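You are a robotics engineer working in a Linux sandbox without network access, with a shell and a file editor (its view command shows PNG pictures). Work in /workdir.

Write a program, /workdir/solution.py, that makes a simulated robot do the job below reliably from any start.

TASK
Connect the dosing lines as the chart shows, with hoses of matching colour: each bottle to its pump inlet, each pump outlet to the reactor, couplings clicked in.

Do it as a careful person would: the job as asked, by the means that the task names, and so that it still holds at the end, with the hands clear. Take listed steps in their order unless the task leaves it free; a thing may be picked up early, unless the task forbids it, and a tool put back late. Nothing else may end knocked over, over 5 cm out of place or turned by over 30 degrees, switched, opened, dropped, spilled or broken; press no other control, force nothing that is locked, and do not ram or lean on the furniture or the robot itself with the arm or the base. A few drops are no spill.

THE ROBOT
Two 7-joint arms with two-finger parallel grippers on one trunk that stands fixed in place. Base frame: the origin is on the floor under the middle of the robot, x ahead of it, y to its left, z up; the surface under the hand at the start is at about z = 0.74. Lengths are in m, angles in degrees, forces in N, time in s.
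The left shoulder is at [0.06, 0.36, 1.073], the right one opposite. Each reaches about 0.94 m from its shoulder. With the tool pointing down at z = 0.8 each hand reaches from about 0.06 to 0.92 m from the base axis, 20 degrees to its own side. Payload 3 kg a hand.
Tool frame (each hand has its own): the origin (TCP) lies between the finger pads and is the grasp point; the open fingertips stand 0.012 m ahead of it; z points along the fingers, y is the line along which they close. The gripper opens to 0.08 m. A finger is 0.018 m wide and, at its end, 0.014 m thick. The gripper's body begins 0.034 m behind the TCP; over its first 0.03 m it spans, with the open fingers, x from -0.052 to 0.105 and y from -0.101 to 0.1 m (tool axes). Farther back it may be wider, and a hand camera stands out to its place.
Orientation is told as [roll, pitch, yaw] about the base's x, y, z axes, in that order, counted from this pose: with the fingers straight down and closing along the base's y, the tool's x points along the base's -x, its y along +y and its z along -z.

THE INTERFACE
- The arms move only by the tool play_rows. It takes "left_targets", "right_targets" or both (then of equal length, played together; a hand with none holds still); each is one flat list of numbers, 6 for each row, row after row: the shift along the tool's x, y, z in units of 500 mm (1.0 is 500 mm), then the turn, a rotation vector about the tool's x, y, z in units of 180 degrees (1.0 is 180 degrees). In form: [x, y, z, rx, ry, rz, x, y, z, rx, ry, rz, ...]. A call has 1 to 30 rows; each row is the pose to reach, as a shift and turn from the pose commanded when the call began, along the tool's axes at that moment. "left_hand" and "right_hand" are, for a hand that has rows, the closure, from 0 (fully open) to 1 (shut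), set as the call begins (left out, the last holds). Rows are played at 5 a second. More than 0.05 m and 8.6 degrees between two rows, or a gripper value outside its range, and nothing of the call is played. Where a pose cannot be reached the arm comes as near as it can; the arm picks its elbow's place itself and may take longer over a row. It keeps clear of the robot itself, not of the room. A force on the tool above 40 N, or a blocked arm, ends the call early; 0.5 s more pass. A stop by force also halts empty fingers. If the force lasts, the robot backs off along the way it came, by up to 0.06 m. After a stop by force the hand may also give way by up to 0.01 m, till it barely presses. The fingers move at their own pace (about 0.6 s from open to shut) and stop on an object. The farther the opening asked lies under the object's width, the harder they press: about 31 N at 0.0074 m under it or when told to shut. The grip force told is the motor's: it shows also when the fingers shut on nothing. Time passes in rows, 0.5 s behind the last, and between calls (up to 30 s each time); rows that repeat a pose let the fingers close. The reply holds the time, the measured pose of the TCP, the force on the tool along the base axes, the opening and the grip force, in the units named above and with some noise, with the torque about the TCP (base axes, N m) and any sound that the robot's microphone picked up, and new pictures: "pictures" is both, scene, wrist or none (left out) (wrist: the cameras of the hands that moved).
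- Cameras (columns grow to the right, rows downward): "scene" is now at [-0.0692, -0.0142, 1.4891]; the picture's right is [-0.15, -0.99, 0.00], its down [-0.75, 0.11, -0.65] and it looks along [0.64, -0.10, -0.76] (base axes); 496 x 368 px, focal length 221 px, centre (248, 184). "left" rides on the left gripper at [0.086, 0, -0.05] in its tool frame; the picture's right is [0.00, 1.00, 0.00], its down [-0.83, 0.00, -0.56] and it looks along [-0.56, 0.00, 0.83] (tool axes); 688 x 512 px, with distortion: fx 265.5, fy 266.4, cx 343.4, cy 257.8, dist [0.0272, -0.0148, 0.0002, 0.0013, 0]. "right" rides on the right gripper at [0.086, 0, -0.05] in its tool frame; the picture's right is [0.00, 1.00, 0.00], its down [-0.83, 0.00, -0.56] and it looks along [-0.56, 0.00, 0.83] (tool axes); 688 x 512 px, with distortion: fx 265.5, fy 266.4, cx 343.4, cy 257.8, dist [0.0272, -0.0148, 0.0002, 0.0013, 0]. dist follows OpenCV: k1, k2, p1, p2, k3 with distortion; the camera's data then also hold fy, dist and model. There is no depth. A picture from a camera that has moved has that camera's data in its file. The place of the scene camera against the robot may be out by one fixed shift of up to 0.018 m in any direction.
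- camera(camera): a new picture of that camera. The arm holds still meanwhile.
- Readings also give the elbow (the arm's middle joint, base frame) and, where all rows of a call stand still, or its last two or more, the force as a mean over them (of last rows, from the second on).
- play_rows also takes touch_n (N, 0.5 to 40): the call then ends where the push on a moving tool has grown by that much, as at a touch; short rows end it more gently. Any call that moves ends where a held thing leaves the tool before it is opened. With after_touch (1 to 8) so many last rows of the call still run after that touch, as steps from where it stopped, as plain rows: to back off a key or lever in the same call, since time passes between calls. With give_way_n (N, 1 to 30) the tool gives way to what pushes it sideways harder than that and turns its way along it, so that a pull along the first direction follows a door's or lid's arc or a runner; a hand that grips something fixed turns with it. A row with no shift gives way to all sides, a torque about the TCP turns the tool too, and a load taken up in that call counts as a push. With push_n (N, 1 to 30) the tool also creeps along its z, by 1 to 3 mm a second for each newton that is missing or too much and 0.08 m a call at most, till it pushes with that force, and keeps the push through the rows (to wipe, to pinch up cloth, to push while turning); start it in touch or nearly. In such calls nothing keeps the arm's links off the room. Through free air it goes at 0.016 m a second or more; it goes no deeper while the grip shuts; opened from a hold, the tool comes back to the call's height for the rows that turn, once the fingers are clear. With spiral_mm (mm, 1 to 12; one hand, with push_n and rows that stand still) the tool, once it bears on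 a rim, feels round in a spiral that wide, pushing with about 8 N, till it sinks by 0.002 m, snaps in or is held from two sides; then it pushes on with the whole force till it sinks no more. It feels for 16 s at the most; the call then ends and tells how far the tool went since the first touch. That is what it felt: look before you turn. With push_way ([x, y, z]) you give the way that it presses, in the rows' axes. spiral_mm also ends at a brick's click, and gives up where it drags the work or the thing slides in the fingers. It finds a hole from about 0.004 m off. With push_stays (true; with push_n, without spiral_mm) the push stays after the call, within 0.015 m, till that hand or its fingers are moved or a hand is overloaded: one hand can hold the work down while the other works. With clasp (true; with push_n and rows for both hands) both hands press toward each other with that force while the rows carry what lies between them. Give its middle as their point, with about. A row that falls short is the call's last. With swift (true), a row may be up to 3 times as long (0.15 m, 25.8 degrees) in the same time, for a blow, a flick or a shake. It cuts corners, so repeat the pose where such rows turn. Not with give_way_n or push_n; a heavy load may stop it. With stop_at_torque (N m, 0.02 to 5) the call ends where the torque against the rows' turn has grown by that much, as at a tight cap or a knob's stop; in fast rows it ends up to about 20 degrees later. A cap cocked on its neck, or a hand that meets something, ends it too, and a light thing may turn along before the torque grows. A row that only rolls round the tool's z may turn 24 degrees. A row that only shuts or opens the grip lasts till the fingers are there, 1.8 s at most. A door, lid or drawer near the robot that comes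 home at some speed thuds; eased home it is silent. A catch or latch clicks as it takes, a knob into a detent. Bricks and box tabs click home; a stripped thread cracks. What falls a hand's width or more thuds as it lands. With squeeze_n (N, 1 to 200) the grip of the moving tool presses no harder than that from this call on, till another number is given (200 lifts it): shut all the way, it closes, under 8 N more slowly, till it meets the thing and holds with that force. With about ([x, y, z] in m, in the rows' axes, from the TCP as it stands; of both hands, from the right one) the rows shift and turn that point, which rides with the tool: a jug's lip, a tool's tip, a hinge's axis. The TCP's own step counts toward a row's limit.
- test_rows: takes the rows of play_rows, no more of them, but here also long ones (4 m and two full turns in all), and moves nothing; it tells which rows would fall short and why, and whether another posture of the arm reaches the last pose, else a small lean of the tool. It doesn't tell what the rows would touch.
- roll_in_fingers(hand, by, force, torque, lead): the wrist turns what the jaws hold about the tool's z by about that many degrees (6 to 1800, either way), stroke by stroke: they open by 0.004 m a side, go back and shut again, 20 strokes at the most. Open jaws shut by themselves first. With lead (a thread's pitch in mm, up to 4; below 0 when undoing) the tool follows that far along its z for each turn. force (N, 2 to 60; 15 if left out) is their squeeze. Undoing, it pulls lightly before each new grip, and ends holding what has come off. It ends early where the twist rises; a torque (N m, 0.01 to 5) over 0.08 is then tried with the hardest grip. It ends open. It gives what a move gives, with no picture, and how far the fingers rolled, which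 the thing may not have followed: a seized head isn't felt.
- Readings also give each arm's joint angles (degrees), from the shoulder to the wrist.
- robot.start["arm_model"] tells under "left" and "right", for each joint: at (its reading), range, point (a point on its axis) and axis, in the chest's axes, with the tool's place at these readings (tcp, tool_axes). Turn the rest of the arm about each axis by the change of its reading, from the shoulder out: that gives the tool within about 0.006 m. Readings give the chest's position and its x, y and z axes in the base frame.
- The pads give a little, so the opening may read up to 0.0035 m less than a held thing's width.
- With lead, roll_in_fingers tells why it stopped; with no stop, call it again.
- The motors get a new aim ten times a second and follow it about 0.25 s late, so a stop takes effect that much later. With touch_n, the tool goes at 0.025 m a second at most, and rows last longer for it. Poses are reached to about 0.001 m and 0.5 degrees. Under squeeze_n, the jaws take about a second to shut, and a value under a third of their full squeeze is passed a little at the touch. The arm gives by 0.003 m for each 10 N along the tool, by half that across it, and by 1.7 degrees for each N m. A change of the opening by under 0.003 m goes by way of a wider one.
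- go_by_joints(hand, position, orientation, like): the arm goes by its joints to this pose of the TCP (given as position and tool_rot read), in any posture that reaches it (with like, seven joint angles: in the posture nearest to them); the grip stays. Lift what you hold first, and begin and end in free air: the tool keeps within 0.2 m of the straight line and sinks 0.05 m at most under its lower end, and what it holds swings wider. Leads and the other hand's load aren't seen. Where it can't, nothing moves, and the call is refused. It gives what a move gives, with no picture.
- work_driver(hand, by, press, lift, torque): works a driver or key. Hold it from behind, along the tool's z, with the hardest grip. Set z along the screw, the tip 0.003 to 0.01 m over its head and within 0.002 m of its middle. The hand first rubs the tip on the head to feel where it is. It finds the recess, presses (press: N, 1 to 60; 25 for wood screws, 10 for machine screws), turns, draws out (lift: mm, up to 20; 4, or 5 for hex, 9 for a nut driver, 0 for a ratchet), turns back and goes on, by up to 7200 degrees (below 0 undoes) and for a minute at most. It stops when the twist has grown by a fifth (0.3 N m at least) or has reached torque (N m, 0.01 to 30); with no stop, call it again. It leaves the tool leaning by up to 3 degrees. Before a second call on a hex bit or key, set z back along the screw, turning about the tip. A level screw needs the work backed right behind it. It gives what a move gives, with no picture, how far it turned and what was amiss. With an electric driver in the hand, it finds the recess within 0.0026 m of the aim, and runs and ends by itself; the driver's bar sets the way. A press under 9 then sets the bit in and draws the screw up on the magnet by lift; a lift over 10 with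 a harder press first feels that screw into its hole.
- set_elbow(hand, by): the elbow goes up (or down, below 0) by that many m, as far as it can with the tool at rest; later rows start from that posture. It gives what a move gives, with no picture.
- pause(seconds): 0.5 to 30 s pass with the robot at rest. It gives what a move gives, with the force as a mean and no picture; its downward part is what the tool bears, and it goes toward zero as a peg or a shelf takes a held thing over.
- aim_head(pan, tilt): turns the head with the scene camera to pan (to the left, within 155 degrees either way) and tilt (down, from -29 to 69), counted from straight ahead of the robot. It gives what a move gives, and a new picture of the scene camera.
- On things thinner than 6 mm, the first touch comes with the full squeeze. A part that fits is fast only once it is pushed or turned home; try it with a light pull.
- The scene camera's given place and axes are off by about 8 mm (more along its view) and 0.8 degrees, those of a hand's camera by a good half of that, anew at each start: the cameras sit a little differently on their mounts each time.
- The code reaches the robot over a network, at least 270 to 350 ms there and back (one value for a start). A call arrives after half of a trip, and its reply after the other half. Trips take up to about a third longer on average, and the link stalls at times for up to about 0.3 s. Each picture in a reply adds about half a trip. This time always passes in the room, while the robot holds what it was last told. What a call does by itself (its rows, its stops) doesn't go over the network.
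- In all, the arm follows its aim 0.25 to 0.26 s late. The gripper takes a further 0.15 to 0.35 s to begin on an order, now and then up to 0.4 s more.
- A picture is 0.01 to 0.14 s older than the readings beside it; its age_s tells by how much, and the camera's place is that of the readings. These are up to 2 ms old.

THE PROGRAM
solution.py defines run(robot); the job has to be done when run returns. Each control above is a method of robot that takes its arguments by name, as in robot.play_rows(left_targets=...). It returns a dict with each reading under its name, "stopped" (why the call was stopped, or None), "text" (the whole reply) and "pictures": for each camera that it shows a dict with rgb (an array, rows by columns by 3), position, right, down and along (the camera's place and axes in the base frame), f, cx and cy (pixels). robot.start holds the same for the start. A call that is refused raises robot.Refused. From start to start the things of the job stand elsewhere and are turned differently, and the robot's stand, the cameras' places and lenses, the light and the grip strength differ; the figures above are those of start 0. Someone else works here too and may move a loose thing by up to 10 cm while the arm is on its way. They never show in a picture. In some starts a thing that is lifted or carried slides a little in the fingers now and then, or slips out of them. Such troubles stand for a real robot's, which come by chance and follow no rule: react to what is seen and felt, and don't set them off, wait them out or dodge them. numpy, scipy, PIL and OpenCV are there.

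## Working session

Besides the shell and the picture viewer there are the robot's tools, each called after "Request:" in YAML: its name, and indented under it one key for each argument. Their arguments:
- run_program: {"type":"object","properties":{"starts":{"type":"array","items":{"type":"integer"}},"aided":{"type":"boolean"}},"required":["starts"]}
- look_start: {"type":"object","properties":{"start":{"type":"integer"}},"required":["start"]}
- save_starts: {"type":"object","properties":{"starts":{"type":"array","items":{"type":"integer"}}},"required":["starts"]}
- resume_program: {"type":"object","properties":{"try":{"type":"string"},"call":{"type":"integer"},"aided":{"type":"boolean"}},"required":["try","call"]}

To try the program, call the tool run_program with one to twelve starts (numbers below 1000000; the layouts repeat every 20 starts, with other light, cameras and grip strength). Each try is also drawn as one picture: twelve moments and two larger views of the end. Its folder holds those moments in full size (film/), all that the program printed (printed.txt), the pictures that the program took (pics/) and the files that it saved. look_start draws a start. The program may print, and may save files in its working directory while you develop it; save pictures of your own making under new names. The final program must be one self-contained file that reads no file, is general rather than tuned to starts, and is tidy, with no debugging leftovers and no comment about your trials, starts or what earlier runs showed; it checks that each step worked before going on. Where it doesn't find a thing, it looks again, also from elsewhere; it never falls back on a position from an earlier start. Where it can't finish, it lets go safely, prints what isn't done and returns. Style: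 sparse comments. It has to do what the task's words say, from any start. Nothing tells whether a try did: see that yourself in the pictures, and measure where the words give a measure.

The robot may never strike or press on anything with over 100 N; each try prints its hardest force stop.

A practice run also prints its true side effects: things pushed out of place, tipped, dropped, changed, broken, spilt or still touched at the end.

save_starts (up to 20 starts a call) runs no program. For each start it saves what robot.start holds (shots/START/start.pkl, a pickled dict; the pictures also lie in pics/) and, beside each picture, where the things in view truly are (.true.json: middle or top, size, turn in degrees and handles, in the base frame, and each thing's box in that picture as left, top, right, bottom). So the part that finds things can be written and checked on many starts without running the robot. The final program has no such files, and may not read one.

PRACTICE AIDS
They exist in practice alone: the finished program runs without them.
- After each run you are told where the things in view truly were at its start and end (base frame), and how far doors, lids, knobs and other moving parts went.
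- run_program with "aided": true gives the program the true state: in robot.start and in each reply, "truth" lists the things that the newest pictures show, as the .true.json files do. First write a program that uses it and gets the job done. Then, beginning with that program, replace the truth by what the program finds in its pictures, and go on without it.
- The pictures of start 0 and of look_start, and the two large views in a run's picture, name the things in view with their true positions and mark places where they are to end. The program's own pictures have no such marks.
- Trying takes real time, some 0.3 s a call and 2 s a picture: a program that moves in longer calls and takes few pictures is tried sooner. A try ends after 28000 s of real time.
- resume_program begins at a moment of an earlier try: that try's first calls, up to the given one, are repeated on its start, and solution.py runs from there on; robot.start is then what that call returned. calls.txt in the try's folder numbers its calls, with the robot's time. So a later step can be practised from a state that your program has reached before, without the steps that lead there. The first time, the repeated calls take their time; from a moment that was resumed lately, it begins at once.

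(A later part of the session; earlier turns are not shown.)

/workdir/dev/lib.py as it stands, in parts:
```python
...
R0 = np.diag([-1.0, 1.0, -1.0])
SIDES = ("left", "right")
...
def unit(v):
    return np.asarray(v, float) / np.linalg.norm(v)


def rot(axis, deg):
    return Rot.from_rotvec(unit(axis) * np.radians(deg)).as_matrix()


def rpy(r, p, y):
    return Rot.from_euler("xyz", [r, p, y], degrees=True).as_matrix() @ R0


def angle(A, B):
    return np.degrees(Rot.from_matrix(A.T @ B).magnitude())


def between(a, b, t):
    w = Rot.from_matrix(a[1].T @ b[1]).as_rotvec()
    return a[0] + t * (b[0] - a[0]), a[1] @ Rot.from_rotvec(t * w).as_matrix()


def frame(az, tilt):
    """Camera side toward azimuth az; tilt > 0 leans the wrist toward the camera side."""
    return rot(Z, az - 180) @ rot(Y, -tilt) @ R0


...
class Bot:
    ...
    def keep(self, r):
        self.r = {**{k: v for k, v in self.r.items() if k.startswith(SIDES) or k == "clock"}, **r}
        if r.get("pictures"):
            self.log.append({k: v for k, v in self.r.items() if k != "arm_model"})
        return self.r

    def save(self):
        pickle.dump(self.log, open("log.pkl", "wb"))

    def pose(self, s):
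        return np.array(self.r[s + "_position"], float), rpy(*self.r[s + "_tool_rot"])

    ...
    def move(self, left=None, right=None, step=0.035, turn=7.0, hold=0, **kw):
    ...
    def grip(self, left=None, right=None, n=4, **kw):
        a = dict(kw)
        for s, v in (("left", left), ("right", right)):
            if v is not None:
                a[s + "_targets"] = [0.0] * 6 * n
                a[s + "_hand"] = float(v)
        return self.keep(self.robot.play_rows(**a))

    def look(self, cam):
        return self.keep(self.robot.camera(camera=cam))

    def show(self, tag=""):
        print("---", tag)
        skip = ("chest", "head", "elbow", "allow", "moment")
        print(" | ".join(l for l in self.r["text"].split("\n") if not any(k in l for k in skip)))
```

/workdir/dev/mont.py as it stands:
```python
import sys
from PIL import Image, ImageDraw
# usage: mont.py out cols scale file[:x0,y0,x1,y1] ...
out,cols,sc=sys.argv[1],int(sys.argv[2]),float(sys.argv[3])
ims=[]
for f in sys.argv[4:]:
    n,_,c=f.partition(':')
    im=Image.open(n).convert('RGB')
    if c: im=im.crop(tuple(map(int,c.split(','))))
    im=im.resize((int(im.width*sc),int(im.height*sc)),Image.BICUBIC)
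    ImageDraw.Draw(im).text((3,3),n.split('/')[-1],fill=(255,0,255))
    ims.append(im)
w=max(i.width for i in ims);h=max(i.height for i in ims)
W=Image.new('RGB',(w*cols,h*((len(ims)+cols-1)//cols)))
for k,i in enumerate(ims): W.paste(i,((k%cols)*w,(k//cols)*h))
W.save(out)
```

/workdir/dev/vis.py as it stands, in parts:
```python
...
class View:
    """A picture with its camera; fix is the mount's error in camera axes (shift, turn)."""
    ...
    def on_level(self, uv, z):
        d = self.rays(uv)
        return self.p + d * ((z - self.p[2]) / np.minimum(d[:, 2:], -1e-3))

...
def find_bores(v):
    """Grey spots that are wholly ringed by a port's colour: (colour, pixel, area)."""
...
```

View /workdir/dev/a.png

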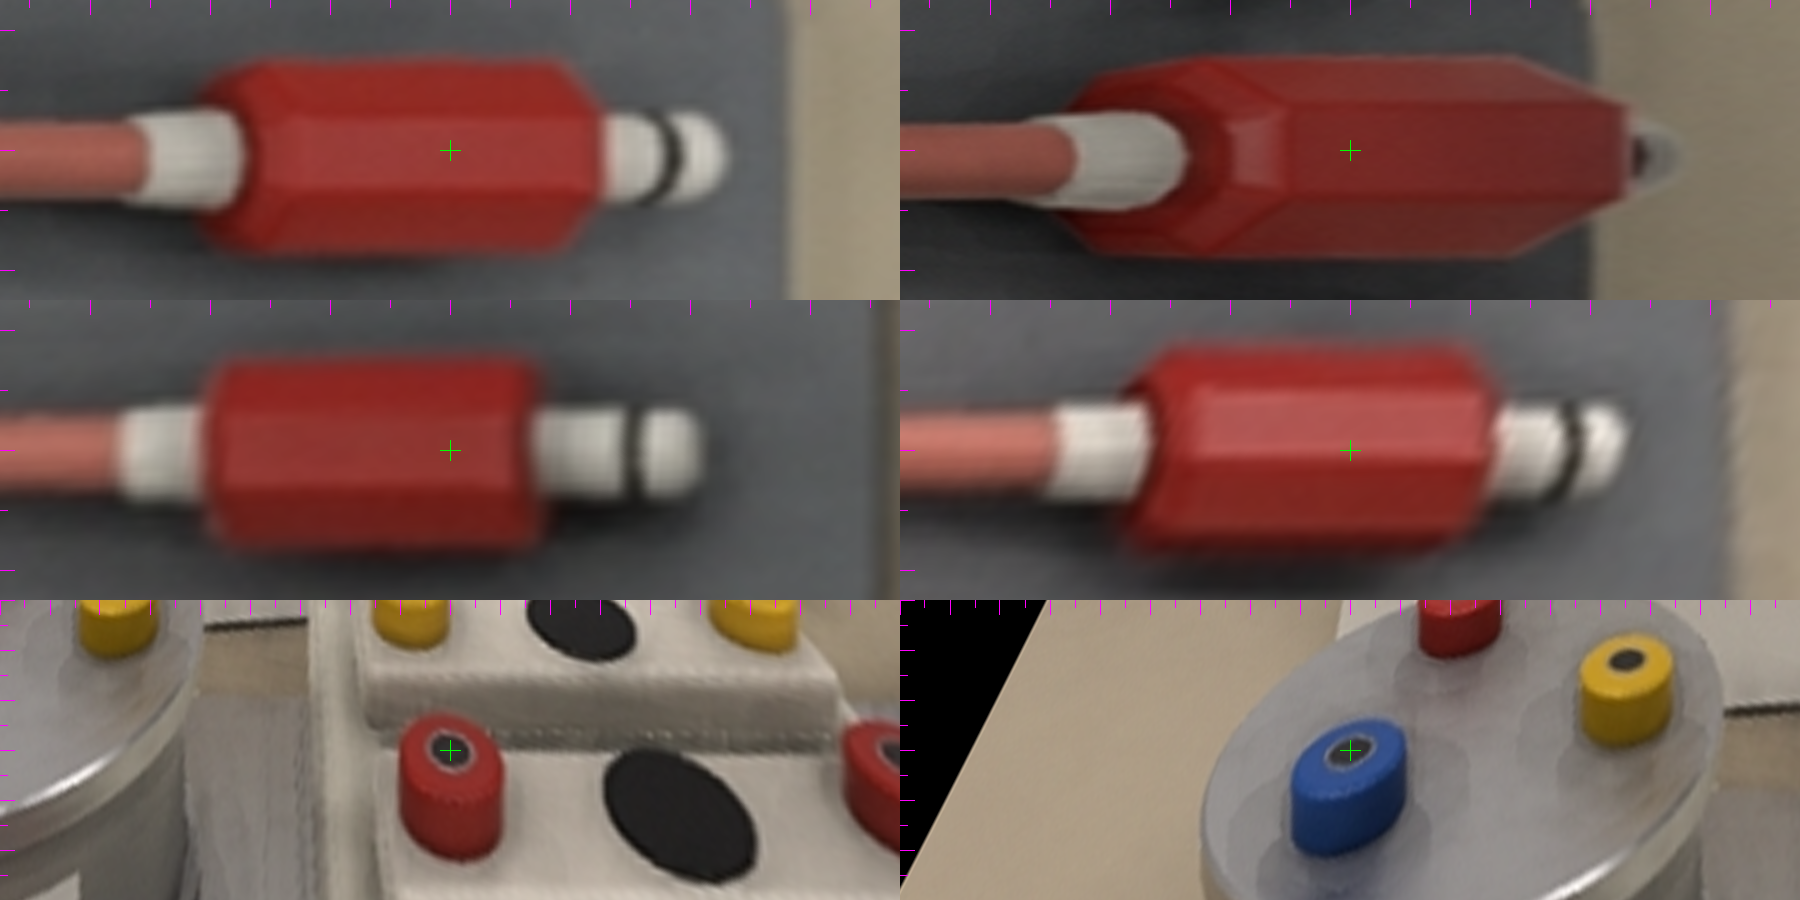

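```bash
cd /workdir
cat >> dev/lib.py <<'E'


def hold_pose(shoulder, c, o, theta=45.0, s=0.020, off=0.008):
    o = unit(o - c * (o @ c))
    t = np.radians(theta)
    z = np.cos(t) * c - np.sin(t) * o
    x = np.sin(t) * c + np.cos(t) * o
    return shoulder - s * c + off * o, np.column_stack([x, np.cross(z, x), z])


def azim(a):
    return np.array([np.cos(np.radians(a)), np.sin(np.radians(a)), 0.0])


def up(pose, d):
    return pose[0] + d * Z if np.isscalar(d) else pose[0] + d, pose[1]
E
cat > dev/e4.py <<'E'


def coup(b, name):
    return [(np.array(t["centre"]), t["tilt"], t["yaw"]) for t in b.r["truth"] if t["name"] == name + " coupling"]


def run(robot):
    b = Bot(robot)
    c = unit([0.009, 0.31, 0])
    g = hold_pose(np.array([0.501, -0.194, 0.754]) + 0.007 * c, c, Z)
    b.move(left=([0.45, 0.3, 1.05], rpy(0, 0, 0)), right=up(g, 0.2), right_hand=0.55)
    b.move(right=up(g, 0.05), pictures="wrist")
    b.move(right=g, step=0.015, pictures="wrist")
    b.show("at coupling")
    b.grip(right=1.0, pictures="wrist")
    b.show("gripped")
    b.move(right=[up(g, np.array([0, -0.03, 0.1])), up(g, np.array([-0.05, -0.10, 0.26]))], pictures="scene")
    print(coup(b, "red"))
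    h = hold_pose(np.array([0.42, -0.2, 1.15]), -Z, azim(270))
    b.move(right=h, pictures="both")
    b.show("held")
    for i in range(10):
        b.look("scene")
        print([k for k in coup(b, "red") if k[0][2] > 0.8])
    b.save()
E
cat dev/lib.py dev/e4.py > solution.py
```

```text
(no output)
```

Request:
run_program:
  starts: [0]
  aided: true

```text
start 0: the program ran to its end; ended at 22 s after 16 calls; force stops 1, the hardest at 40 N; side effects: none; picture: runs/007_start0/film.png
truly, at the start (base frame, m): red hose middle [0.404, 0.118, 0.75]; red coupling middle [0.411, 0.297, 0.754], turned 132.0 degrees; red coupling middle [0.396, -0.062, 0.754], turned 130.0 degrees; yellow hose middle [0.451, 0.116, 0.75]; yellow coupling middle [0.458, 0.295, 0.754], turned 132.0 degrees; yellow coupling middle [0.443, -0.064, 0.754], turned 130.0 degrees; blue hose middle [0.498, 0.114, 0.75]; blue coupling middle [0.505, 0.294, 0.754], turned 132.0 degrees; blue coupling middle [0.49, -0.066, 0.754], turned 130.0 degrees; yellow hose middle [0.402, -0.371, 0.75]; yellow coupling middle [0.407, -0.191, 0.754], turned 133.0 degrees; yellow coupling middle [0.396, -0.551, 0.754], turned 131.0 degrees; blue hose middle [0.449, -0.372, 0.75]; blue coupling middle [0.454, -0.192, 0.754], turned 133.0 degrees; blue coupling middle [0.443, -0.552, 0.754], turned 131.0 degrees; red hose middle [0.496, -0.374, 0.75]
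truly, at the end (base frame, m): red hose middle [0.404, 0.118, 0.75]; red coupling middle [0.411, 0.297, 0.754], turned 132.0 degrees; red coupling middle [0.396, -0.062, 0.754], turned 130.0 degrees; yellow hose middle [0.451, 0.116, 0.75]; yellow coupling middle [0.458, 0.295, 0.754], turned 132.0 degrees; yellow coupling middle [0.443, -0.064, 0.754], turned 130.0 degrees; blue hose middle [0.498, 0.114, 0.75]; blue coupling middle [0.505, 0.294, 0.754], turned 132.0 degrees; blue coupling middle [0.49, -0.066, 0.754], turned 130.0 degrees; yellow hose middle [0.402, -0.371, 0.75]; yellow coupling middle [0.407, -0.191, 0.754], turned 133.0 degrees; yellow coupling middle [0.396, -0.551, 0.754], turned 131.0 degrees; blue hose middle [0.449, -0.372, 0.75]; blue coupling middle [0.454, -0.192, 0.754], turned 133.0 degrees; blue coupling middle [0.443, -0.552, 0.754], turned 131.0 degrees; red hose middle [0.496, -0.374, 0.75]
l passed its limit at 40 N (the reading
--- at coupling
clock: 7.3 | left_position: [0.4496, 0.3, 1.0502] | left_tool_rot: [0.0, 0.0, 0.0] | left_contact_force: [-0.2, -0.5, -0.2] | left_finger_gap: 0.0801 | left_grasp_force: 0.1 | left_joint angles: [13.0, -25.7, -4.0, 148.0, -2.1, 57.6, 10.5] | right_position: [0.501, -0.2072, 0.795] | right_tool_rot: [-0.1, 45.0, -91.6] | right_contact_force: [-0.3, 0.3, -0.1] | right_finger_gap: 0.0365 | right_grasp_force: 0.0 | right_joint angles: [4.2, 23.0, 4.8, 138.0, 79.7, 43.2, 27.7] | stops so far: 1, the hardest at 40 N | stopped in row 3 (right hand): the force on the tool passed its limit at 40 N (the readings are from after the stop); the commanded pose is now the measured one
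--- gripped
clock: 9.6 | left_position: [0.4497, 0.2999, 1.0502] | left_tool_rot: [0.0, 0.0, 0.0] | left_contact_force: [-0.6, 0.1, -0.4] | left_mean force: [0.02, 0.02, -0.27] | left_finger_gap: 0.0801 | left_grasp_force: 0.1 | left_joint angles: [13.0, -25.7, -4.0, 148.0, -2.1, 57.6, 10.5] | right_position: [0.5011, -0.207, 0.7953] | right_tool_rot: [-0.1, 45.0, -91.6] | right_contact_force: [0.5, -0.4, 0.0] | right_mean force: [0.08, -0.26, 0.2] | right_finger_gap: 0.0001 | right_grasp_force: 21.9 | right_joint angles: [4.2, 22.9, 4.8, 138.0, 79.6, 43.2, 27.8] | stops so far: 1, the hardest at 40 N
[(array([0.411, 0.297, 0.754]), 90, 132.0), (array([ 0.396, -0.062,  0.754]), 90, 130.0)]
FELL SHORT clock: 16.5
left_position: [0.4498, 0.3001, 1.0502]
left_tool_rot: [0.0, 0.0, 0.0]
left_contact_force: [-0.3, 0.5, 0.3]
left_moment: [-0.02, 0.01, 0.01]
left_finger_gap: 0.0801
left_grasp_force: 0.1
left_joint angles: [13.0, -25.6, -4.1, 148.0, -2.1, 57.6, 10.5]
left_elbow: [0.0032, 0.3776, 1.3912]

  short right [  0.1039 102.4866]
--- held
clock: 16.5 | left_position: [0.4498, 0.3001, 1.0502] | left_tool_rot: [0.0, 0.0, 0.0] | left_contact_force: [-0.3, 0.5, 0.3] | left_finger_gap: 0.0801 | left_grasp_force: 0.1 | left_joint angles: [13.0, -25.6, -4.1, 148.0, -2.1, 57.6, 10.5] | right_position: [0.438, -0.2643, 1.0846] | right_tool_rot: [-43.7, 9.3, -171.6] | right_contact_force: [-0.4, -0.5, 0.1] | right_finger_gap: 0.0001 | right_grasp_force: 21.0 | right_joint angles: [-94.5, -81.7, 57.7, 144.3, 87.1, 138.5, 118.8] | right hand out of reach, approached as far as the arm can: row 12 (row 12: joint 7 at its end (1 is at the shoulder); short by 0.006 m and 6.0 degrees) | stops so far: 1, the hardest at 40 N
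[]
[]
[]
[]
[]
[]
[]
[]
[]
[]
```

```bash
cd /workdir; R=$(ls -d runs/* | tail -1); head -9 $R/printed.txt | cut -c1-600; ls $R/pics | grep png | tr '\n' ' '; python3 dev/mont.py dev/a.png 3 0.9 $(ls $R/pics/*.png | grep -v 000_ | head -6)
```

```text
STOPPED stopped in row 3 (right hand): the force on the tool passed its limit at 40 N (the reading
--- at coupling
clock: 7.3 | left_position: [0.4496, 0.3, 1.0502] | left_tool_rot: [0.0, 0.0, 0.0] | left_contact_force: [-0.2, -0.5, -0.2] | left_finger_gap: 0.0801 | left_grasp_force: 0.1 | left_joint angles: [13.0, -25.7, -4.0, 148.0, -2.1, 57.6, 10.5] | right_position: [0.501, -0.2072, 0.795] | right_tool_rot: [-0.1, 45.0, -91.6] | right_contact_force: [-0.3, 0.3, -0.1] | right_finger_gap: 0.0365 | right_grasp_force: 0.0 | right_joint angles: [4.2, 23.0, 4.8, 138.0, 79.7, 43.2, 27.7] | stops so far: 1, the hardest at 40 N | stopped in row 3 (right hand): the force on the tool passed its limit at 40 N (the
--- gripped
clock: 9.6 | left_position: [0.4497, 0.2999, 1.0502] | left_tool_rot: [0.0, 0.0, 0.0] | left_contact_force: [-0.6, 0.1, -0.4] | left_mean force: [0.02, 0.02, -0.27] | left_finger_gap: 0.0801 | left_grasp_force: 0.1 | left_joint angles: [13.0, -25.7, -4.0, 148.0, -2.1, 57.6, 10.5] | right_position: [0.5011, -0.207, 0.7953] | right_tool_rot: [-0.1, 45.0, -91.6] | right_contact_force: [0.5, -0.4, 0.0] | right_mean force: [0.08, -0.26, 0.2] | right_finger_gap: 0.0001 | right_grasp_force: 21.9 | right_joint angles: [4.2, 22.9, 4.8, 138.0, 79.6, 43.2, 27.8] | stops so far: 1, the hardest at 40 N
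[(array([0.411, 0.297, 0.754]), 90, 132.0), (array([ 0.396, -0.062,  0.754]), 90, 130.0)]
FELL SHORT clock: 16.5
left_position: [0.4498, 0.3001, 1.0502]
left_tool_rot: [0.0, 0.0, 0.0]
000_left.png 000_right.png 000_scene.png 002_right.png 004_right.png 005_right.png 006_scene.png 008_scene.png 009_scene.png 010_scene.png 011_scene.png 012_scene.png 013_scene.png 014_scene.png 015_scene.png 016_scene.png 017_scene.png 
```

View /workdir/dev/a.png

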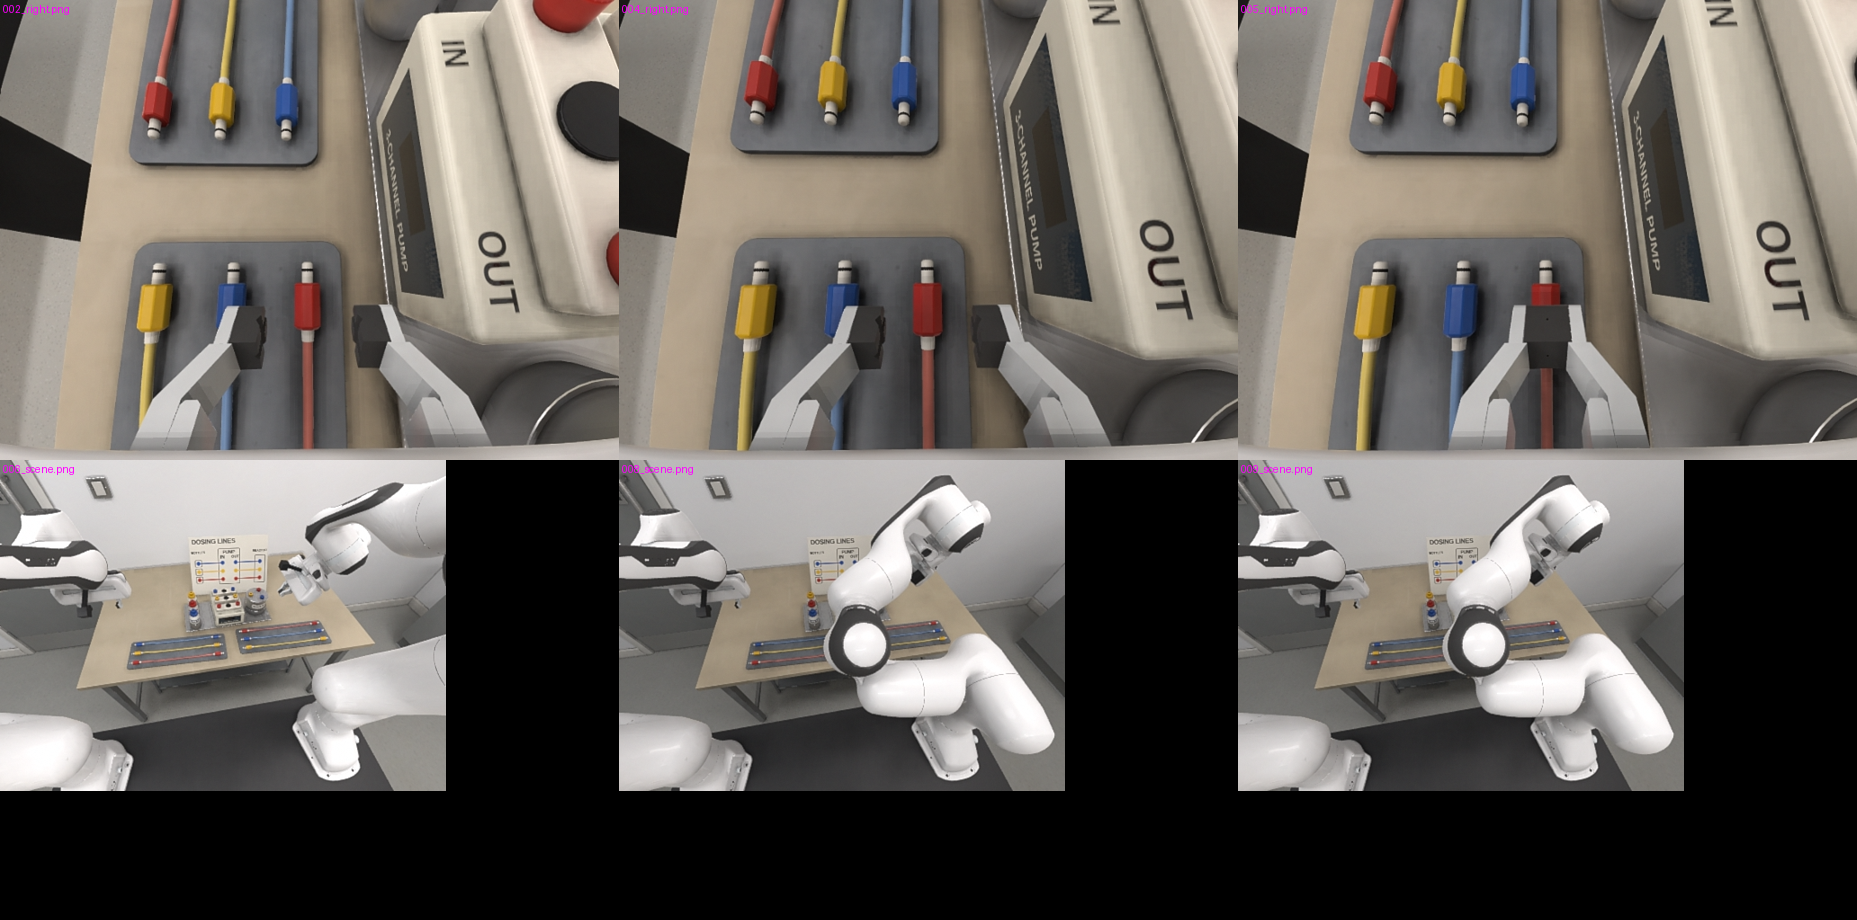

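```bash
cd /workdir
cat > dev/t4.py <<'E'
exec(open('dev/lib.py').read()); exec(open('dev/vis.py').read())
import json
fix,ports=pickle.load(open('dev/cal0.pkl','rb'))
P=np.array([p for c,p in ports]); C=[c for c,p in ports]
c0=P[[0,1,5,8,10,11]].mean(0); a0=np.arctan2(*(P[10]+P[11]-P[0]-P[1])[1::-1])
L=(P-c0)@rot(Z,np.degrees(a0)); print(np.degrees(a0)); print([(c,l.round(4).tolist()) for c,l in zip(C,L)])
out=[]
for s in range(20):
    d=pickle.load(open(f'shots/{s}/start.pkl','rb'))['pictures']
    v=View(d['right']); B=[(c,v.on_level(uv,0.8533)[0]) for c,uv,a in find_bores(v)]
    if len(B)<5: v=View(d['left']); B=[(c,v.on_level(uv,0.8533)[0]) for c,uv,a in find_bores(v)]
    def res(x):
        Q=L@rot(Z,x[2]).T+[x[0],x[1],0.8533]
        return np.concatenate([min((p-q for q,cc in zip(Q,C) if cc==c),key=np.linalg.norm)[:2] for c,p in B])
    best=min((least_squares(res,[x,y,0],loss='soft_l1',f_scale=0.005) for x in (0.54,0.64) for y in (-0.18,-0.12,-0.06,0,0.05)),key=lambda r:r.cost)
    x=best.x; T={}
    for c in ['scene','left','right']:
        for t in json.load(open(f'shots/{s}/pics/000_{c}.true.json'))['things']:
            if 'hose' in t['name']: T[tuple(t['centre'])]=t
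    H=sorted([((np.array(k)-[x[0],x[1],0])@rot(Z,x[2]))[:2].round(3).tolist() for k in T])
    print(s,x.round(3),len(B),'maxerr %.3f'%np.abs(best.fun).max(),'far hoses',H[-2:],'near',H[0][0])
    out.append((x,list(T.values())))
pickle.dump((L,C,out),open('dev/layouts.pkl','wb'))
E
python3 dev/t4.py
```

```text
1.0434639455771864
[('red', [-0.054, 0.045, 0.0]), ('red', [-0.054, -0.045, -0.0001]), ('red', [-0.0039, 0.1649, 0.001]), ('red', [0.0243, -0.1714, 0.0003]), ('yellow', [-0.0041, -0.1221, 0.0]), ('yellow', [0.0, 0.045, -0.0]), ('blue', [-0.066, 0.1649, 0.0011]), ('blue', [-0.0327, -0.1715, 0.0001]), ('yellow', [-0.0, -0.045, -0.0]), ('yellow', [0.058, 0.1649, 0.0011]), ('blue', [0.054, -0.045, 0.0003]), ('blue', [0.054, 0.045, -0.0002])]
0 [ 0.649 -0.139  1.407] 8 maxerr 0.001 far hoses [[-0.158, -0.231], [-0.144, 0.257]] near -0.252
1 [0.546 0.013 0.706] 12 maxerr 0.007 far hoses [[-0.161, 0.274], [-0.146, -0.228]] near -0.255
2 [ 0.554 -0.033 -0.179] 11 maxerr 0.003 far hoses [[-0.164, 0.244], [-0.162, -0.218]] near -0.258
3 [0.538 0.01  1.005] 11 maxerr 0.002 far hoses [[-0.154, -0.232], [-0.135, 0.237]] near -0.248
4 [ 0.536 -0.013 -0.568] 10 maxerr 0.001 far hoses [[-0.151, 0.258], [-0.137, -0.194]] near -0.245
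5 [ 0.537 -0.025 -0.252] 10 maxerr 0.003 far hoses [[-0.146, 0.229], [-0.142, -0.261]] near -0.24
6 [ 0.544 -0.035  0.332] 11 maxerr 0.003 far hoses [[-0.158, -0.236], [-0.146, 0.231]] near -0.251
7 [ 0.54  -0.206  0.456] 6 maxerr 0.001 far hoses [[-0.158, -0.188], [-0.147, 0.264]] near -0.252
8 [ 0.534 -0.171  1.153] 7 maxerr 0.003 far hoses [[-0.154, -0.241], [-0.147, 0.231]] near -0.248
9 [0.538 0.016 0.407] 12 maxerr 0.001 far hoses [[-0.155, 0.234], [-0.143, -0.22]] near -0.249
10 [ 0.539 -0.128  0.1  ] 7 maxerr 0.002 far hoses [[-0.144, 0.226], [-0.143, -0.227]] near -0.238
11 [ 0.542  0.011 -1.204] 10 maxerr 0.001 far hoses [[-0.165, -0.198], [-0.157, 0.268]] near -0.259
12 [0.536 0.025 0.135] 12 maxerr 0.004 far hoses [[-0.143, -0.232], [-0.138, 0.223]] near -0.237
13 [ 0.534 -0.027  0.102] 9 maxerr 0.003 far hoses [[-0.149, -0.247], [-0.146, 0.228]] near -0.243
14 [ 0.537 -0.155  0.135] 8 maxerr 0.003 far hoses [[-0.151, 0.26], [-0.146, -0.222]] near -0.245
15 [ 0.598 -0.029 -0.147] 10 maxerr 0.002 far hoses [[-0.161, 0.229], [-0.15, -0.226]] near -0.255
16 [ 0.592 -0.1    0.682] 11 maxerr 0.002 far hoses [[-0.155, 0.263], [-0.152, -0.188]] near -0.248
17 [ 0.63  -0.083  0.103] 4 maxerr 0.001 far hoses [[-0.15, -0.208], [-0.14, 0.268]] near -0.244
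18 [ 0.596  0.016 -0.19 ] 9 maxerr 0.003 far hoses [[-0.158, 0.245], [-0.148, -0.222]] near -0.252
19 [0.535 0.019 0.108] 7 maxerr 0.002 far hoses [[-0.156, 0.243], [-0.153, -0.24]] near -0.25
```

```bash
cd /workdir; cat > dev/kin.py <<'E'


class Arm:
    """Kinematics of one arm, used to choose postures well inside the joint ranges."""

    def __init__(self, model, chest):
        self.q0 = np.radians(model["at"])
        self.lo, self.hi = np.radians(model["range"]).T
        self.axes = [unit(a) for a in model["axis"]]
        self.points = np.array(model["point"]) + chest
        self.tcp = np.array(model["tcp"]) + chest
        self.tool = Rot.from_matrix(np.array(model["tool_axes"]).T).as_matrix()

    def forward(self, q):
        """Tool position, tool axes, the joints' points and their axes."""
        A, t, points, axes = np.eye(3), np.zeros(3), [], []
        turns = Rot.from_rotvec(np.array(self.axes) * (q - self.q0)[:, None]).as_matrix()
        for axis, point, B in zip(self.axes, self.points, turns):
            points.append(A @ point + t)
            axes.append(A @ axis)
            A = A @ B
            t = points[-1] - A @ point
        return A @ self.tcp + t, A @ self.tool, np.array(points), np.array(axes)

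    def solve(self, pose, q, pull=0.0, steps=40):
        q = np.array(q, float)
        for _ in range(steps):
            p, A, points, axes = self.forward(q)
            e = np.concatenate([pose[0] - p, 0.3 * Rot.from_matrix(pose[1] @ A.T).as_rotvec()])
            J = np.vstack([np.cross(axes, p - points).T, 0.3 * axes.T])
            inv = J.T @ np.linalg.inv(J @ J.T + 1e-4 * np.eye(6))
            free = np.clip(0.35 - (q - self.lo), 0, None) - np.clip(0.35 - (self.hi - q), 0, None)
            free[2] -= 0.15 * (q[2] - 0.2)
            dq = inv @ e + pull * (np.eye(7) - inv @ J) @ free
            q = np.clip(q + dq * min(1, 0.3 / max(np.abs(dq).max(), 1e-9)), self.lo, self.hi)
        p, A = self.forward(q)[:2]
        return q, np.linalg.norm(p - pose[0]) + 0.005 * angle(A, pose[1])

    def margin(self, q):
        return np.degrees(min((q - self.lo).min(), (self.hi - q).min()))
E
cat > dev/t5.py <<'E'
exec(open('dev/lib.py').read()); exec(open('dev/kin.py').read())
np.set_printoptions(linewidth=200,suppress=True)
st=pickle.load(open('shots/0/start.pkl','rb'))
arms={s:Arm(st['arm_model'][s],np.array(st['chest position'])) for s in SIDES}
L,C,lay=pickle.load(open('dev/layouts.pkl','rb'))
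names=['in_r','out_r','b_r','re_r','re_y','in_y','b_b','re_b','out_y','b_y','out_b','in_b']
P=dict(zip(names,L))
def follow(a,poses,q,pull):
    last=a.forward(q)[:2]; worst=0;m=99
    for g in poses:
        n=int(max(np.linalg.norm(g[0]-last[0])/0.04,angle(g[1],last[1])/8))+1
        for k in range(n):
            q,e=a.solve(between(last,g,(k+1)/n),q,pull,5); worst=max(worst,e); m=min(m,a.margin(q))
        last=g
    return q,worst,m
if __name__=='__main__':
  for li in (0,7,12):
    x=lay[li][0]; o=np.array([x[0],x[1],0.8533]); print('layout',li,o)
    for n,s,az in [('out_b','left',160),('out_b','left',104),('out_y','left',160),('out_r','left',160),('out_r','left',130),('in_b','right',197),('in_y','right',200),('in_r','right',200),('in_r','right',230),('b_b','left',100),('b_y','left',100),('re_b','right',260),('re_y','right',305),('re_r','right',270)]:
        a=arms[s]; sg=1 if s=='left' else -1
        for pull in (0,0.5):
            q,e=a.solve((np.array([0.5,0.2*sg,1.1]),R0),a.q0,0.5)
            t=hold_pose(np.array([o[0]-0.18,o[1]+0.05*sg,0.95]),-Z,azim(180-60*sg),s=0.025)
            g=hold_pose(o+P[n],-Z,azim(az),s=0.025)
            q,e0,m0=follow(a,[t],q,0.5); qt=q
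            q,e,m=follow(a,[up(t,0.12),up(g,0.2),g],q,pull)
            print(' %-6s %-5s %3d'%(n,s,az) if not pull else '',np.degrees(q).round().astype(int),'e %.3f m %2.0f'%(e,m),end='\n' if pull else ' |')
    print('  transfer',np.degrees(qt).round(),e0,m0)
E
python3 dev/t5.py
```

```text
layout 0 [ 0.64861511 -0.13910979  0.8533    ]
 out_b  left  160 [ 60  57 -26  81  -9   4  42] e 0.000 m 35 | [ 49  55 -14  78 -43   9  65] e 0.000 m 35
 out_b  left  104 [ 27  56  17  74  43  23 -80] e 0.000 m 35 | [ 28  56  15  73  46  23 -81] e 0.000 m 35
 out_y  left  160 [ 67  52 -31  92 -23   1  58] e 0.000 m 34 | [ 54  48 -17  88 -57   7  82] e 0.000 m 35
 out_r  left  160 [ 72  47 -34  99 -48   1  83] e 0.000 m 34 | [ 51  42  -9  95 -79  13 100] e 0.000 m 19
 out_r  left  130 [ 36  44  13 105  15 -13 -24] e 0.000 m 20 | [ 36  44  14 105  16 -13 -25] e 0.000 m 20
 in_b   right 197 [ 37  36 -15 121  -3 -21  14] e 0.000 m 12 | [ 40  37 -21 121 -13 -21  25] e 0.000 m 12
 in_y   right 200 [ 68  47 -56 125 -45 -33  69] e 0.021 m  0 | [ -19   36   40  116 -130   16  112] e 0.000 m  5
 in_r   right 200 [-119  -32  143  140  -14  -32   30] e 0.000 m  1 | [-103  -44  121  137  -36  -33   61] e 0.038 m  0
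 in_r   right 230 [  32   20   -4  126  118   19 -134] e 0.000 m 15 | [  18   21   10  125  119   15 -139] e 0.000 m 16
 b_b    left  100 [  23   24    5  121   84   32 -126] e 0.000 m 35 | [  19   24   10  122   82   31 -126] e 0.000 m 35
 b_y    left  100 [  16   39    7   98   66   37 -112] e 0.000 m 35 | [  12   39   12   98   62   35 -110] e 0.000 m 35
 re_b   right 260 [  20   24  -27  123   71   60 -138] e 0.000 m 15 | [ -13   21    8  124   61   50 -133] e 0.000 m 16
 re_y   right 305 [  18   41  -25   92   48   89 -150] e 0.000 m 15 | [  -9   39    9   94   30   79 -140] e 0.000 m 16
 re_r   right 270 [  16   34  -26  106   65   71 -137] e 0.000 m 15 | [ -14   32    9  108   49   59 -130] e 0.000 m 16
  transfer [  34.  -16.  -13.  157.   86.   24. -118.] 3.038842378082319e-05 15.491280322935916
layout 7 [ 0.53963772 -0.20591873  0.8533    ]
 out_b  left  160 [ 46  49   3  83 -74  22  92] e 0.000 m 20 | [ 46  49   4  82 -74  23  92] e 0.000 m 20
 out_b  left  104 [ 39  49  14  85  57  13 -84] e 0.000 m 20 | [ 36  50  18  85  52  11 -81] e 0.000 m 20
 out_y  left  160 [ 44  44  11  91 -84  28 101] e 0.000 m 18 | [ 48  44   6  91 -81  25 101] e 0.000 m 18
 out_r  left  160 [ 40  41  20  98 -91  34 108] e 0.000 m 11 | [ 50  39   7  98 -85  28 108] e 0.000 m 11
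 out_r  left  130 [ 71  44 -26 105 -42 -16  55] e 0.000 m 17 | [ 71  44 -25 106 -41 -16  54] e 0.000 m 17
 in_b   right 197 [-14  32  43 143  32 -33 -36] e 0.067 m  0 | [  3  27  24 144  21 -33 -19] e 0.034 m  0
 in_y   right 200 [ 54  24 -33 155 -10 -33  19] e 0.070 m  0 | [ 35  21 -12 155   0 -33   6] e 0.065 m  0
 in_r   right 200 [ 56  19 -29 164  -1 -33  13] e 0.108 m  0 | [ 39  17 -10 164   6 -33   4] e 0.110 m  0
 in_r   right 230 [  29    5   -5  148  129   23 -149] e 0.014 m  0 | [  12    5   12  147  129   22 -150] e 0.007 m  0
 b_b    left  100 [  69   19  -27  131  105   34 -130] e 0.000 m 20 | [  39   18    4  130  103   25 -133] e 0.000 m 20
 b_y    left  100 [  49   31  -18  112   90   38 -120] e 0.000 m 20 | [  25   30   10  113   80   27 -119] e 0.000 m 20
 re_b   right 260 [  20   12  -36  141   65   60 -147] e 0.014 m  0 | [ -23   10    6  141   59   54 -143] e 0.007 m  0
 re_y   right 305 [  23   28  -33  117   44   83 -160] e 0.014 m  0 | [ -16   24    8  119   29   74 -150] e 0.007 m  0
 re_r   right 270 [  17   23  -34  125   61   70 -147] e 0.014 m  0 | [ -23   19    8  127   49   60 -140] e 0.007 m  0
  transfer [ 19. -51. -12. 174.  58.  28. -99.] 0.14976811211025604 0.0
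layout 12 [0.53601161 0.02493287 0.8533    ]
 out_b  left  160 [-109  -36  147  130    6  -22   24] e 0.000 m  4 | [-100  -42  130  128  -25  -23   58] e 0.000 m  4
 out_b  left  104 [  47   28  -15  116   93   34 -122] e 0.000 m  4 | [  23   27   11  116   86   25 -122] e 0.000 m  4
 out_y  left  160 [-99 -34 144 137  13 -25  22] e 0.000 m  4 | [-88 -41 125 137 -19 -25  57] e 0.000 m  4
 out_r  left  160 [-88 -32 139 144  19 -26  23] e 0.000 m  4 | [-76 -40 120 145 -12 -26  55] e 0.000 m  4
 out_r  left  130 [  59   19  -14  127  149   12 -150] e 0.000 m  4 | [  50   18   -6  126  153   11 -156] e 0.000 m  4
 in_b   right 197 [-100  -42  142  122   12  -15   28] e 0.000 m  8 | [-98 -43 137 123  -3 -15  43] e 0.000 m  8
 in_y   right 200 [-93 -38 141 131  15 -19  26] e 0.000 m  8 | [-87 -43 128 131 -16 -19  57] e 0.000 m  8
 in_r   right 200 [-82 -37 136 137  21 -20  26] e 0.000 m  8 | [-75 -43 122 138 -12 -20  59] e 0.000 m  8
 in_r   right 230 [  64   24  -15  119  151    9 -147] e 0.000 m  8 | [  62   24  -14  119  152    8 -149] e 0.000 m  8
 b_b    left  100 [  60    5  -47  150   86   45 -142] e 0.000 m  4 | [  12    4    1  150   84   41 -142] e 0.000 m  4
 b_y    left  100 [  43   23  -36  128   83   55 -135] e 0.000 m  4 | [   2   19    7  129   72   42 -132] e 0.000 m  4
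 re_b   right 260 [  62   13  -45  143   91   47 -139] e 0.000 m  8 | [  15    9    3  143   86   38 -138] e 0.000 m  8
 re_y   right 305 [  53   31  -40  116   63   78 -148] e 0.000 m  8 | [  11   25    6  118   45   64 -139] e 0.000 m  8
 re_r   right 270 [  52   23  -40  129   81   59 -138] e 0.000 m  8 | [   8   18    6  130   69   45 -134] e 0.000 m  8
  transfer [119. -28. -65. 168.  36. -27. -53.] 0.0003237470768632483 6.067852548806552
```

```bash
cd /workdir; cat > dev/t6.py <<'E'
exec(open('dev/t5.py').read().split("if __name__")[0])
def swivel(a,q,sg):
    p,A,pts,ax=a.forward(q); S,E,W=pts[1],pts[3],pts[4]
    d=unit(W-S); upv=unit(Z-d*d[2]); side=np.cross(upv,d)*sg
    return np.degrees(np.arctan2((E-S)@side,(E-S)@upv))
def best(a,g,sg,fam):
    seeds={'A':[20,20,10,125,120,25,-140],'0':[35,30,10,120,0,-10,0],'B':[30,35,20,115,-100,20,105]}
    out=(-9,0,None)
    for q3 in (-70,-45,-20,5,30,55,80):
        q=np.radians(seeds[fam]).copy(); q[2]=np.radians(q3); q[0]-=0.8*q[2]
        q,e=a.solve(g,q,0,25)
        if e>1e-3: continue
        d=np.degrees(q); f='A' if d[6]<-80 else 'B' if d[6]>75 else '0'
        sw=swivel(a,q,sg)
        if f==fam and -45<sw<75 and a.margin(q)>out[0]: out=(a.margin(q),sw,d)
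    return out
for li in (0,7,12):
    x=lay[li][0]; o=np.array([x[0],x[1],0.8533]); print('layout',li,o)
    for n,s in [('out_b','left'),('out_r','left'),('in_b','right'),('in_r','right')]:
        sg=1 if s=='left' else -1; row=''
        for phi in (0,15,25,35,45,60,76):
            g=hold_pose(o+P[n],-Z,azim(180-sg*phi),s=0.025)
            r={f:best(arms[s],g,sg,f) for f in 'A0B'}
            row+=' |%d: '%phi+' '.join('%s%d@%d'%(f,v[0],v[1]) for f,v in r.items() if v[0]>0)
        print(n,row,flush=True)
E
time python3 dev/t6.py
```

```text
layout 0 [ 0.64861511 -0.13910979  0.8533    ]
out_b  |0: B39@-19 |15: 035@-34 B39@-1 |25: 035@-24 B39@27 |35: 031@-8 |45: 031@7 |60: A41@-21 037@28 |76: A43@3 028@46
out_r  |0: B25@-23 |15: 037@-42 B29@-21 |25: A8@-11 030@-28 B30@-20 |35: A14@1 021@-9 B34@41 |45: A37@-15 019@0 B43@36 |60: A50@-26 023@15 B9@0 |76: A56@-2 037@40
in_b  |0: A19@-19 020@-25 B14@35 |15: A36@-23 012@-10 B24@37 |25: A42@-27 011@4 B35@38 |35: A47@-18 014@16 B35@27 |45: A54@-19 020@25 B19@19 |60: A65@-8 037@46 B4@26 |76: A64@1 030@58
in_r  |0: 013@-27 B0@29 |15: A11@-26 03@-17 B8@32 |25: A21@-24 00@-1 B16@36 |35: A31@-23 02@13 B25@39 |45: A40@-23 07@22 B29@39 |60: A48@11 020@33 B20@31 |76: A48@-5 040@51 B3@33
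layout 7 [ 0.53963772 -0.20591873  0.8533    ]
out_b  |0: B31@-22 |15: 034@-43 B37@-19 |25: 037@-35 B40@-15 |35: 030@-20 B40@0 |45: A0@21 026@-4 |60: 028@14 |76: A50@-3 038@35
out_r  |0: B20@-23 |15: B24@-23 |25: A3@-22 037@-44 B25@-23 |35: A12@-11 029@-27 B24@42 |45: A20@-4 018@-13 B32@42 |60: A45@-20 017@6 B37@22 |76: A54@-12 026@24 B10@4
in_b  |0: 06@-23 |15: A14@-25 B8@32 |25: A24@-23 B16@36 |35: A34@-22 02@21 B23@39 |45: A43@1 09@26 B26@38 |60: A43@17 036@49 B13@33 |76: A45@-14 038@55
in_r  |0: 01@-26 |15:  |25: A3@-15 B0@31 |35: A16@-12 B10@37 |45: A26@-1 B9@40 |60: A27@15 011@33 B11@40 |76: A26@3 025@59
layout 12 [0.53601161 0.02493287 0.8533    ]
out_b  |0: 032@-41 B3@34 |15: A10@-25 014@-23 B10@34 |25: A21@-23 08@-15 B16@36 |35: A30@-22 06@0 B24@37 |45: A38@-23 08@12 B35@38 |60: A52@-3 017@26 B25@27 |76: A57@-4 038@48 B6@24
out_r  |0: 029@-42 |15: 011@-27 |25: 03@-20 B2@31 |35: A8@-22 B8@34 |45: A20@-20 B16@37 |60: A37@-20 04@22 B23@39 |76: A43@12 018@33 B16@34
in_b  |0: 036@-44 B12@-26 |15: A10@-24 019@-26 B12@35 |25: A24@-20 013@-17 B18@36 |35: A34@-21 010@-6 B26@38 |45: A41@-23 010@9 B36@38 |60: A53@-14 017@23 B23@22 |76: A62@-15 037@49 B6@26
in_r  |0:  |15: 017@-30 B0@32 |25: 09@-22 B5@33 |35: A9@-23 03@-16 B10@35 |45: A21@-21 01@-2 B18@37 |60: A37@-21 05@20 B28@39 |76: A49@6 017@31 B23@31
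real	0m6.474s
user	0m6.603s
sys	0m0.037s
```

```bash
cd /workdir
cat > dev/e5.py <<'E'


def coup(b, name):
    return [(np.array(t["centre"]).tolist(), t.get("tilt"), t["yaw"]) for t in b.r["truth"] if t["name"] == name + " coupling" and t["centre"][2] > 0.77]


def run(robot):
    b = Bot(robot)
    g = (np.array([0.502, 0.21, 0.7595]), frame(87.6, 0))
    w = hold_pose(np.array([0.46, -0.10, 0.93]), -Z, azim(255), s=0.025)
    b.move(left=up(g, 0.15), right=[([0.5, -0.2, 1.1], frame(255, 0)), up(w, 0.1)], left_hand=0.65)
    b.move(left=up(g, 0.04), right=w, pictures="wrist")
    b.move(left=g, step=0.015, pictures="wrist")
    b.show("at tube")
    b.grip(left=1.0, squeeze_n=15, pictures="wrist")
    b.show("gripped")
    b.move(left=[up(g, np.array([0, 0, 0.1])), ([0.46, 0.17, 1.15], frame(75, 0))], step=0.02, pictures="both")
    b.show("held")
    for i in range(8):
        b.look("right")
        print(coup(b, "blue"))
    b.keep(robot.pause(seconds=3))
    for i in range(4):
        b.look("right")
        print(coup(b, "blue"))
    b.save()
E
cat dev/lib.py dev/e5.py > solution.py
```

```text
(no output)
```

Request:
run_program:
  starts: [0]
  aided: true

```text
start 0: the program ran to its end; ended at 28 s after 18 calls; force stops 0; side effects: dp blue hose0 is still touched; picture: runs/008_start0/film.png
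truly, at the start (base frame, m): red hose middle [0.404, 0.118, 0.75]; red coupling middle [0.411, 0.297, 0.754], turned 132.0 degrees; red coupling middle [0.396, -0.062, 0.754], turned 130.0 degrees; yellow hose middle [0.451, 0.116, 0.75]; yellow coupling middle [0.458, 0.295, 0.754], turned 132.0 degrees; yellow coupling middle [0.443, -0.064, 0.754], turned 130.0 degrees; blue hose middle [0.498, 0.114, 0.75]; blue coupling middle [0.505, 0.294, 0.754], turned 132.0 degrees; blue coupling middle [0.49, -0.066, 0.754], turned 130.0 degrees; yellow hose middle [0.402, -0.371, 0.75]; yellow coupling middle [0.407, -0.191, 0.754], turned 133.0 degrees; yellow coupling middle [0.396, -0.551, 0.754], turned 131.0 degrees; blue hose middle [0.449, -0.372, 0.75]; blue coupling middle [0.454, -0.192, 0.754], turned 133.0 degrees; blue coupling middle [0.443, -0.552, 0.754], turned 131.0 degrees; red hose middle [0.496, -0.374, 0.75]
truly, at the end (base frame, m): red hose middle [0.404, 0.118, 0.75]; red coupling middle [0.411, 0.297, 0.754], turned 131.0 degrees; red coupling middle [0.396, -0.062, 0.754], turned 132.0 degrees; yellow hose middle [0.451, 0.116, 0.75]; yellow coupling middle [0.458, 0.295, 0.754], turned 129.0 degrees; yellow coupling middle [0.443, -0.064, 0.754], turned 131.0 degrees; blue hose middle [0.449, 0.13, 1.062]; blue coupling middle [0.479, 0.243, 1.113], turned -112.0 degrees; blue coupling middle [0.441, 0.097, 0.899], turned -100.0 degrees; yellow hose middle [0.402, -0.371, 0.75]; yellow coupling middle [0.407, -0.191, 0.754], turned 133.0 degrees; yellow coupling middle [0.396, -0.551, 0.754], turned 131.0 degrees; blue hose middle [0.449, -0.372, 0.75]; blue coupling middle [0.454, -0.192, 0.754], turned 133.0 degrees; blue coupling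 middle [0.443, -0.552, 0.754], turned 131.0 degrees; red hose middle [0.496, -0.374, 0.75]
--- at tube
clock: 8.4 | left_position: [0.5012, 0.2104, 0.759] | left_tool_rot: [0.2, 0.0, -92.8] | left_contact_force: [-0.8, -0.8, -0.2] | left_finger_gap: 0.0277 | left_grasp_force: 0.2 | left_joint angles: [17.6, 25.7, 0.8, 141.5, -1.8, 12.6, -72.7] | right_position: [0.4572, -0.1068, 0.9547] | right_tool_rot: [0.0, -44.9, 74.8] | right_contact_force: [-1.1, -0.2, 0.5] | right_finger_gap: 0.0797 | right_grasp_force: 0.1 | right_joint angles: [41.9, -6.7, -12.7, 150.4, 86.9, 29.1, -123.2]
--- gripped
clock: 11.7 | left_position: [0.5012, 0.2105, 0.7591] | left_tool_rot: [0.2, 0.0, -92.8] | left_contact_force: [-0.8, 0.5, 0.8] | left_mean force: [0.09, 0.09, -0.12] | left_finger_gap: 0.005 | left_grasp_force: 16.5 | left_joint angles: [17.6, 25.7, 0.8, 141.5, -1.8, 12.6, -72.7] | right_position: [0.4573, -0.1068, 0.9546] | right_tool_rot: [0.0, -44.9, 74.8] | right_contact_force: [-0.3, 0.7, -0.7] | right_mean force: [0.01, -0.14, -0.01] | right_finger_gap: 0.0797 | right_grasp_force: 0.1 | right_joint angles: [41.9, -6.7, -12.7, 150.4, 86.9, 29.1, -123.2]
--- held
clock: 16.9 | left_position: [0.4599, 0.1703, 1.1512] | left_tool_rot: [0.1, -0.1, -104.8] | left_contact_force: [0.6, 0.3, -0.6] | left_finger_gap: 0.005 | left_grasp_force: 16.7 | left_joint angles: [22.1, -21.1, 2.8, 129.0, 1.2, 72.0, -80.4] | right_position: [0.4574, -0.1068, 0.9546] | right_tool_rot: [0.0, -44.9, 74.8] | right_contact_force: [0.1, 0.7, -0.3] | right_finger_gap: 0.0797 | right_grasp_force: 0.0 | right_joint angles: [41.9, -6.7, -12.7, 150.4, 86.9, 29.1, -123.2]
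[([0.479, 0.243, 1.113], 55, -113.0), ([0.438, 0.114, 0.898], 6, -101.0)]
[([0.479, 0.243, 1.113], 55, -113.0), ([0.439, 0.106, 0.898], 3, -100.0)]
[([0.479, 0.243, 1.113], 55, -113.0), ([0.439, 0.102, 0.899], 2, -100.0)]
[([0.479, 0.243, 1.113], 55, -113.0), ([0.44, 0.1, 0.899], 2, -100.0)]
[([0.479, 0.243, 1.113], 55, -113.0), ([0.44, 0.099, 0.899], 1, -100.0)]
[([0.479, 0.243, 1.113], 55, -112.0), ([0.44, 0.098, 0.899], 1, -100.0)]
[([0.479, 0.243, 1.113], 55, -112.0), ([0.44, 0.097, 0.899], 1, -100.0)]
[([0.479, 0.243, 1.113], 55, -112.0), ([0.44, 0.097, 0.899], 1, -100.0)]
[([0.479, 0.243, 1.113], 55, -112.0), ([0.441, 0.097, 0.899], 1, -100.0)]
[([0.479, 0.243, 1.113], 55, -112.0), ([0.441, 0.097, 0.899], 1, -100.0)]
[([0.479, 0.243, 1.113], 55, -112.0), ([0.441, 0.097, 0.899], 1, -100.0)]
[([0.479, 0.243, 1.113], 55, -112.0), ([0.441, 0.097, 0.899], 1, -100.0)]
```

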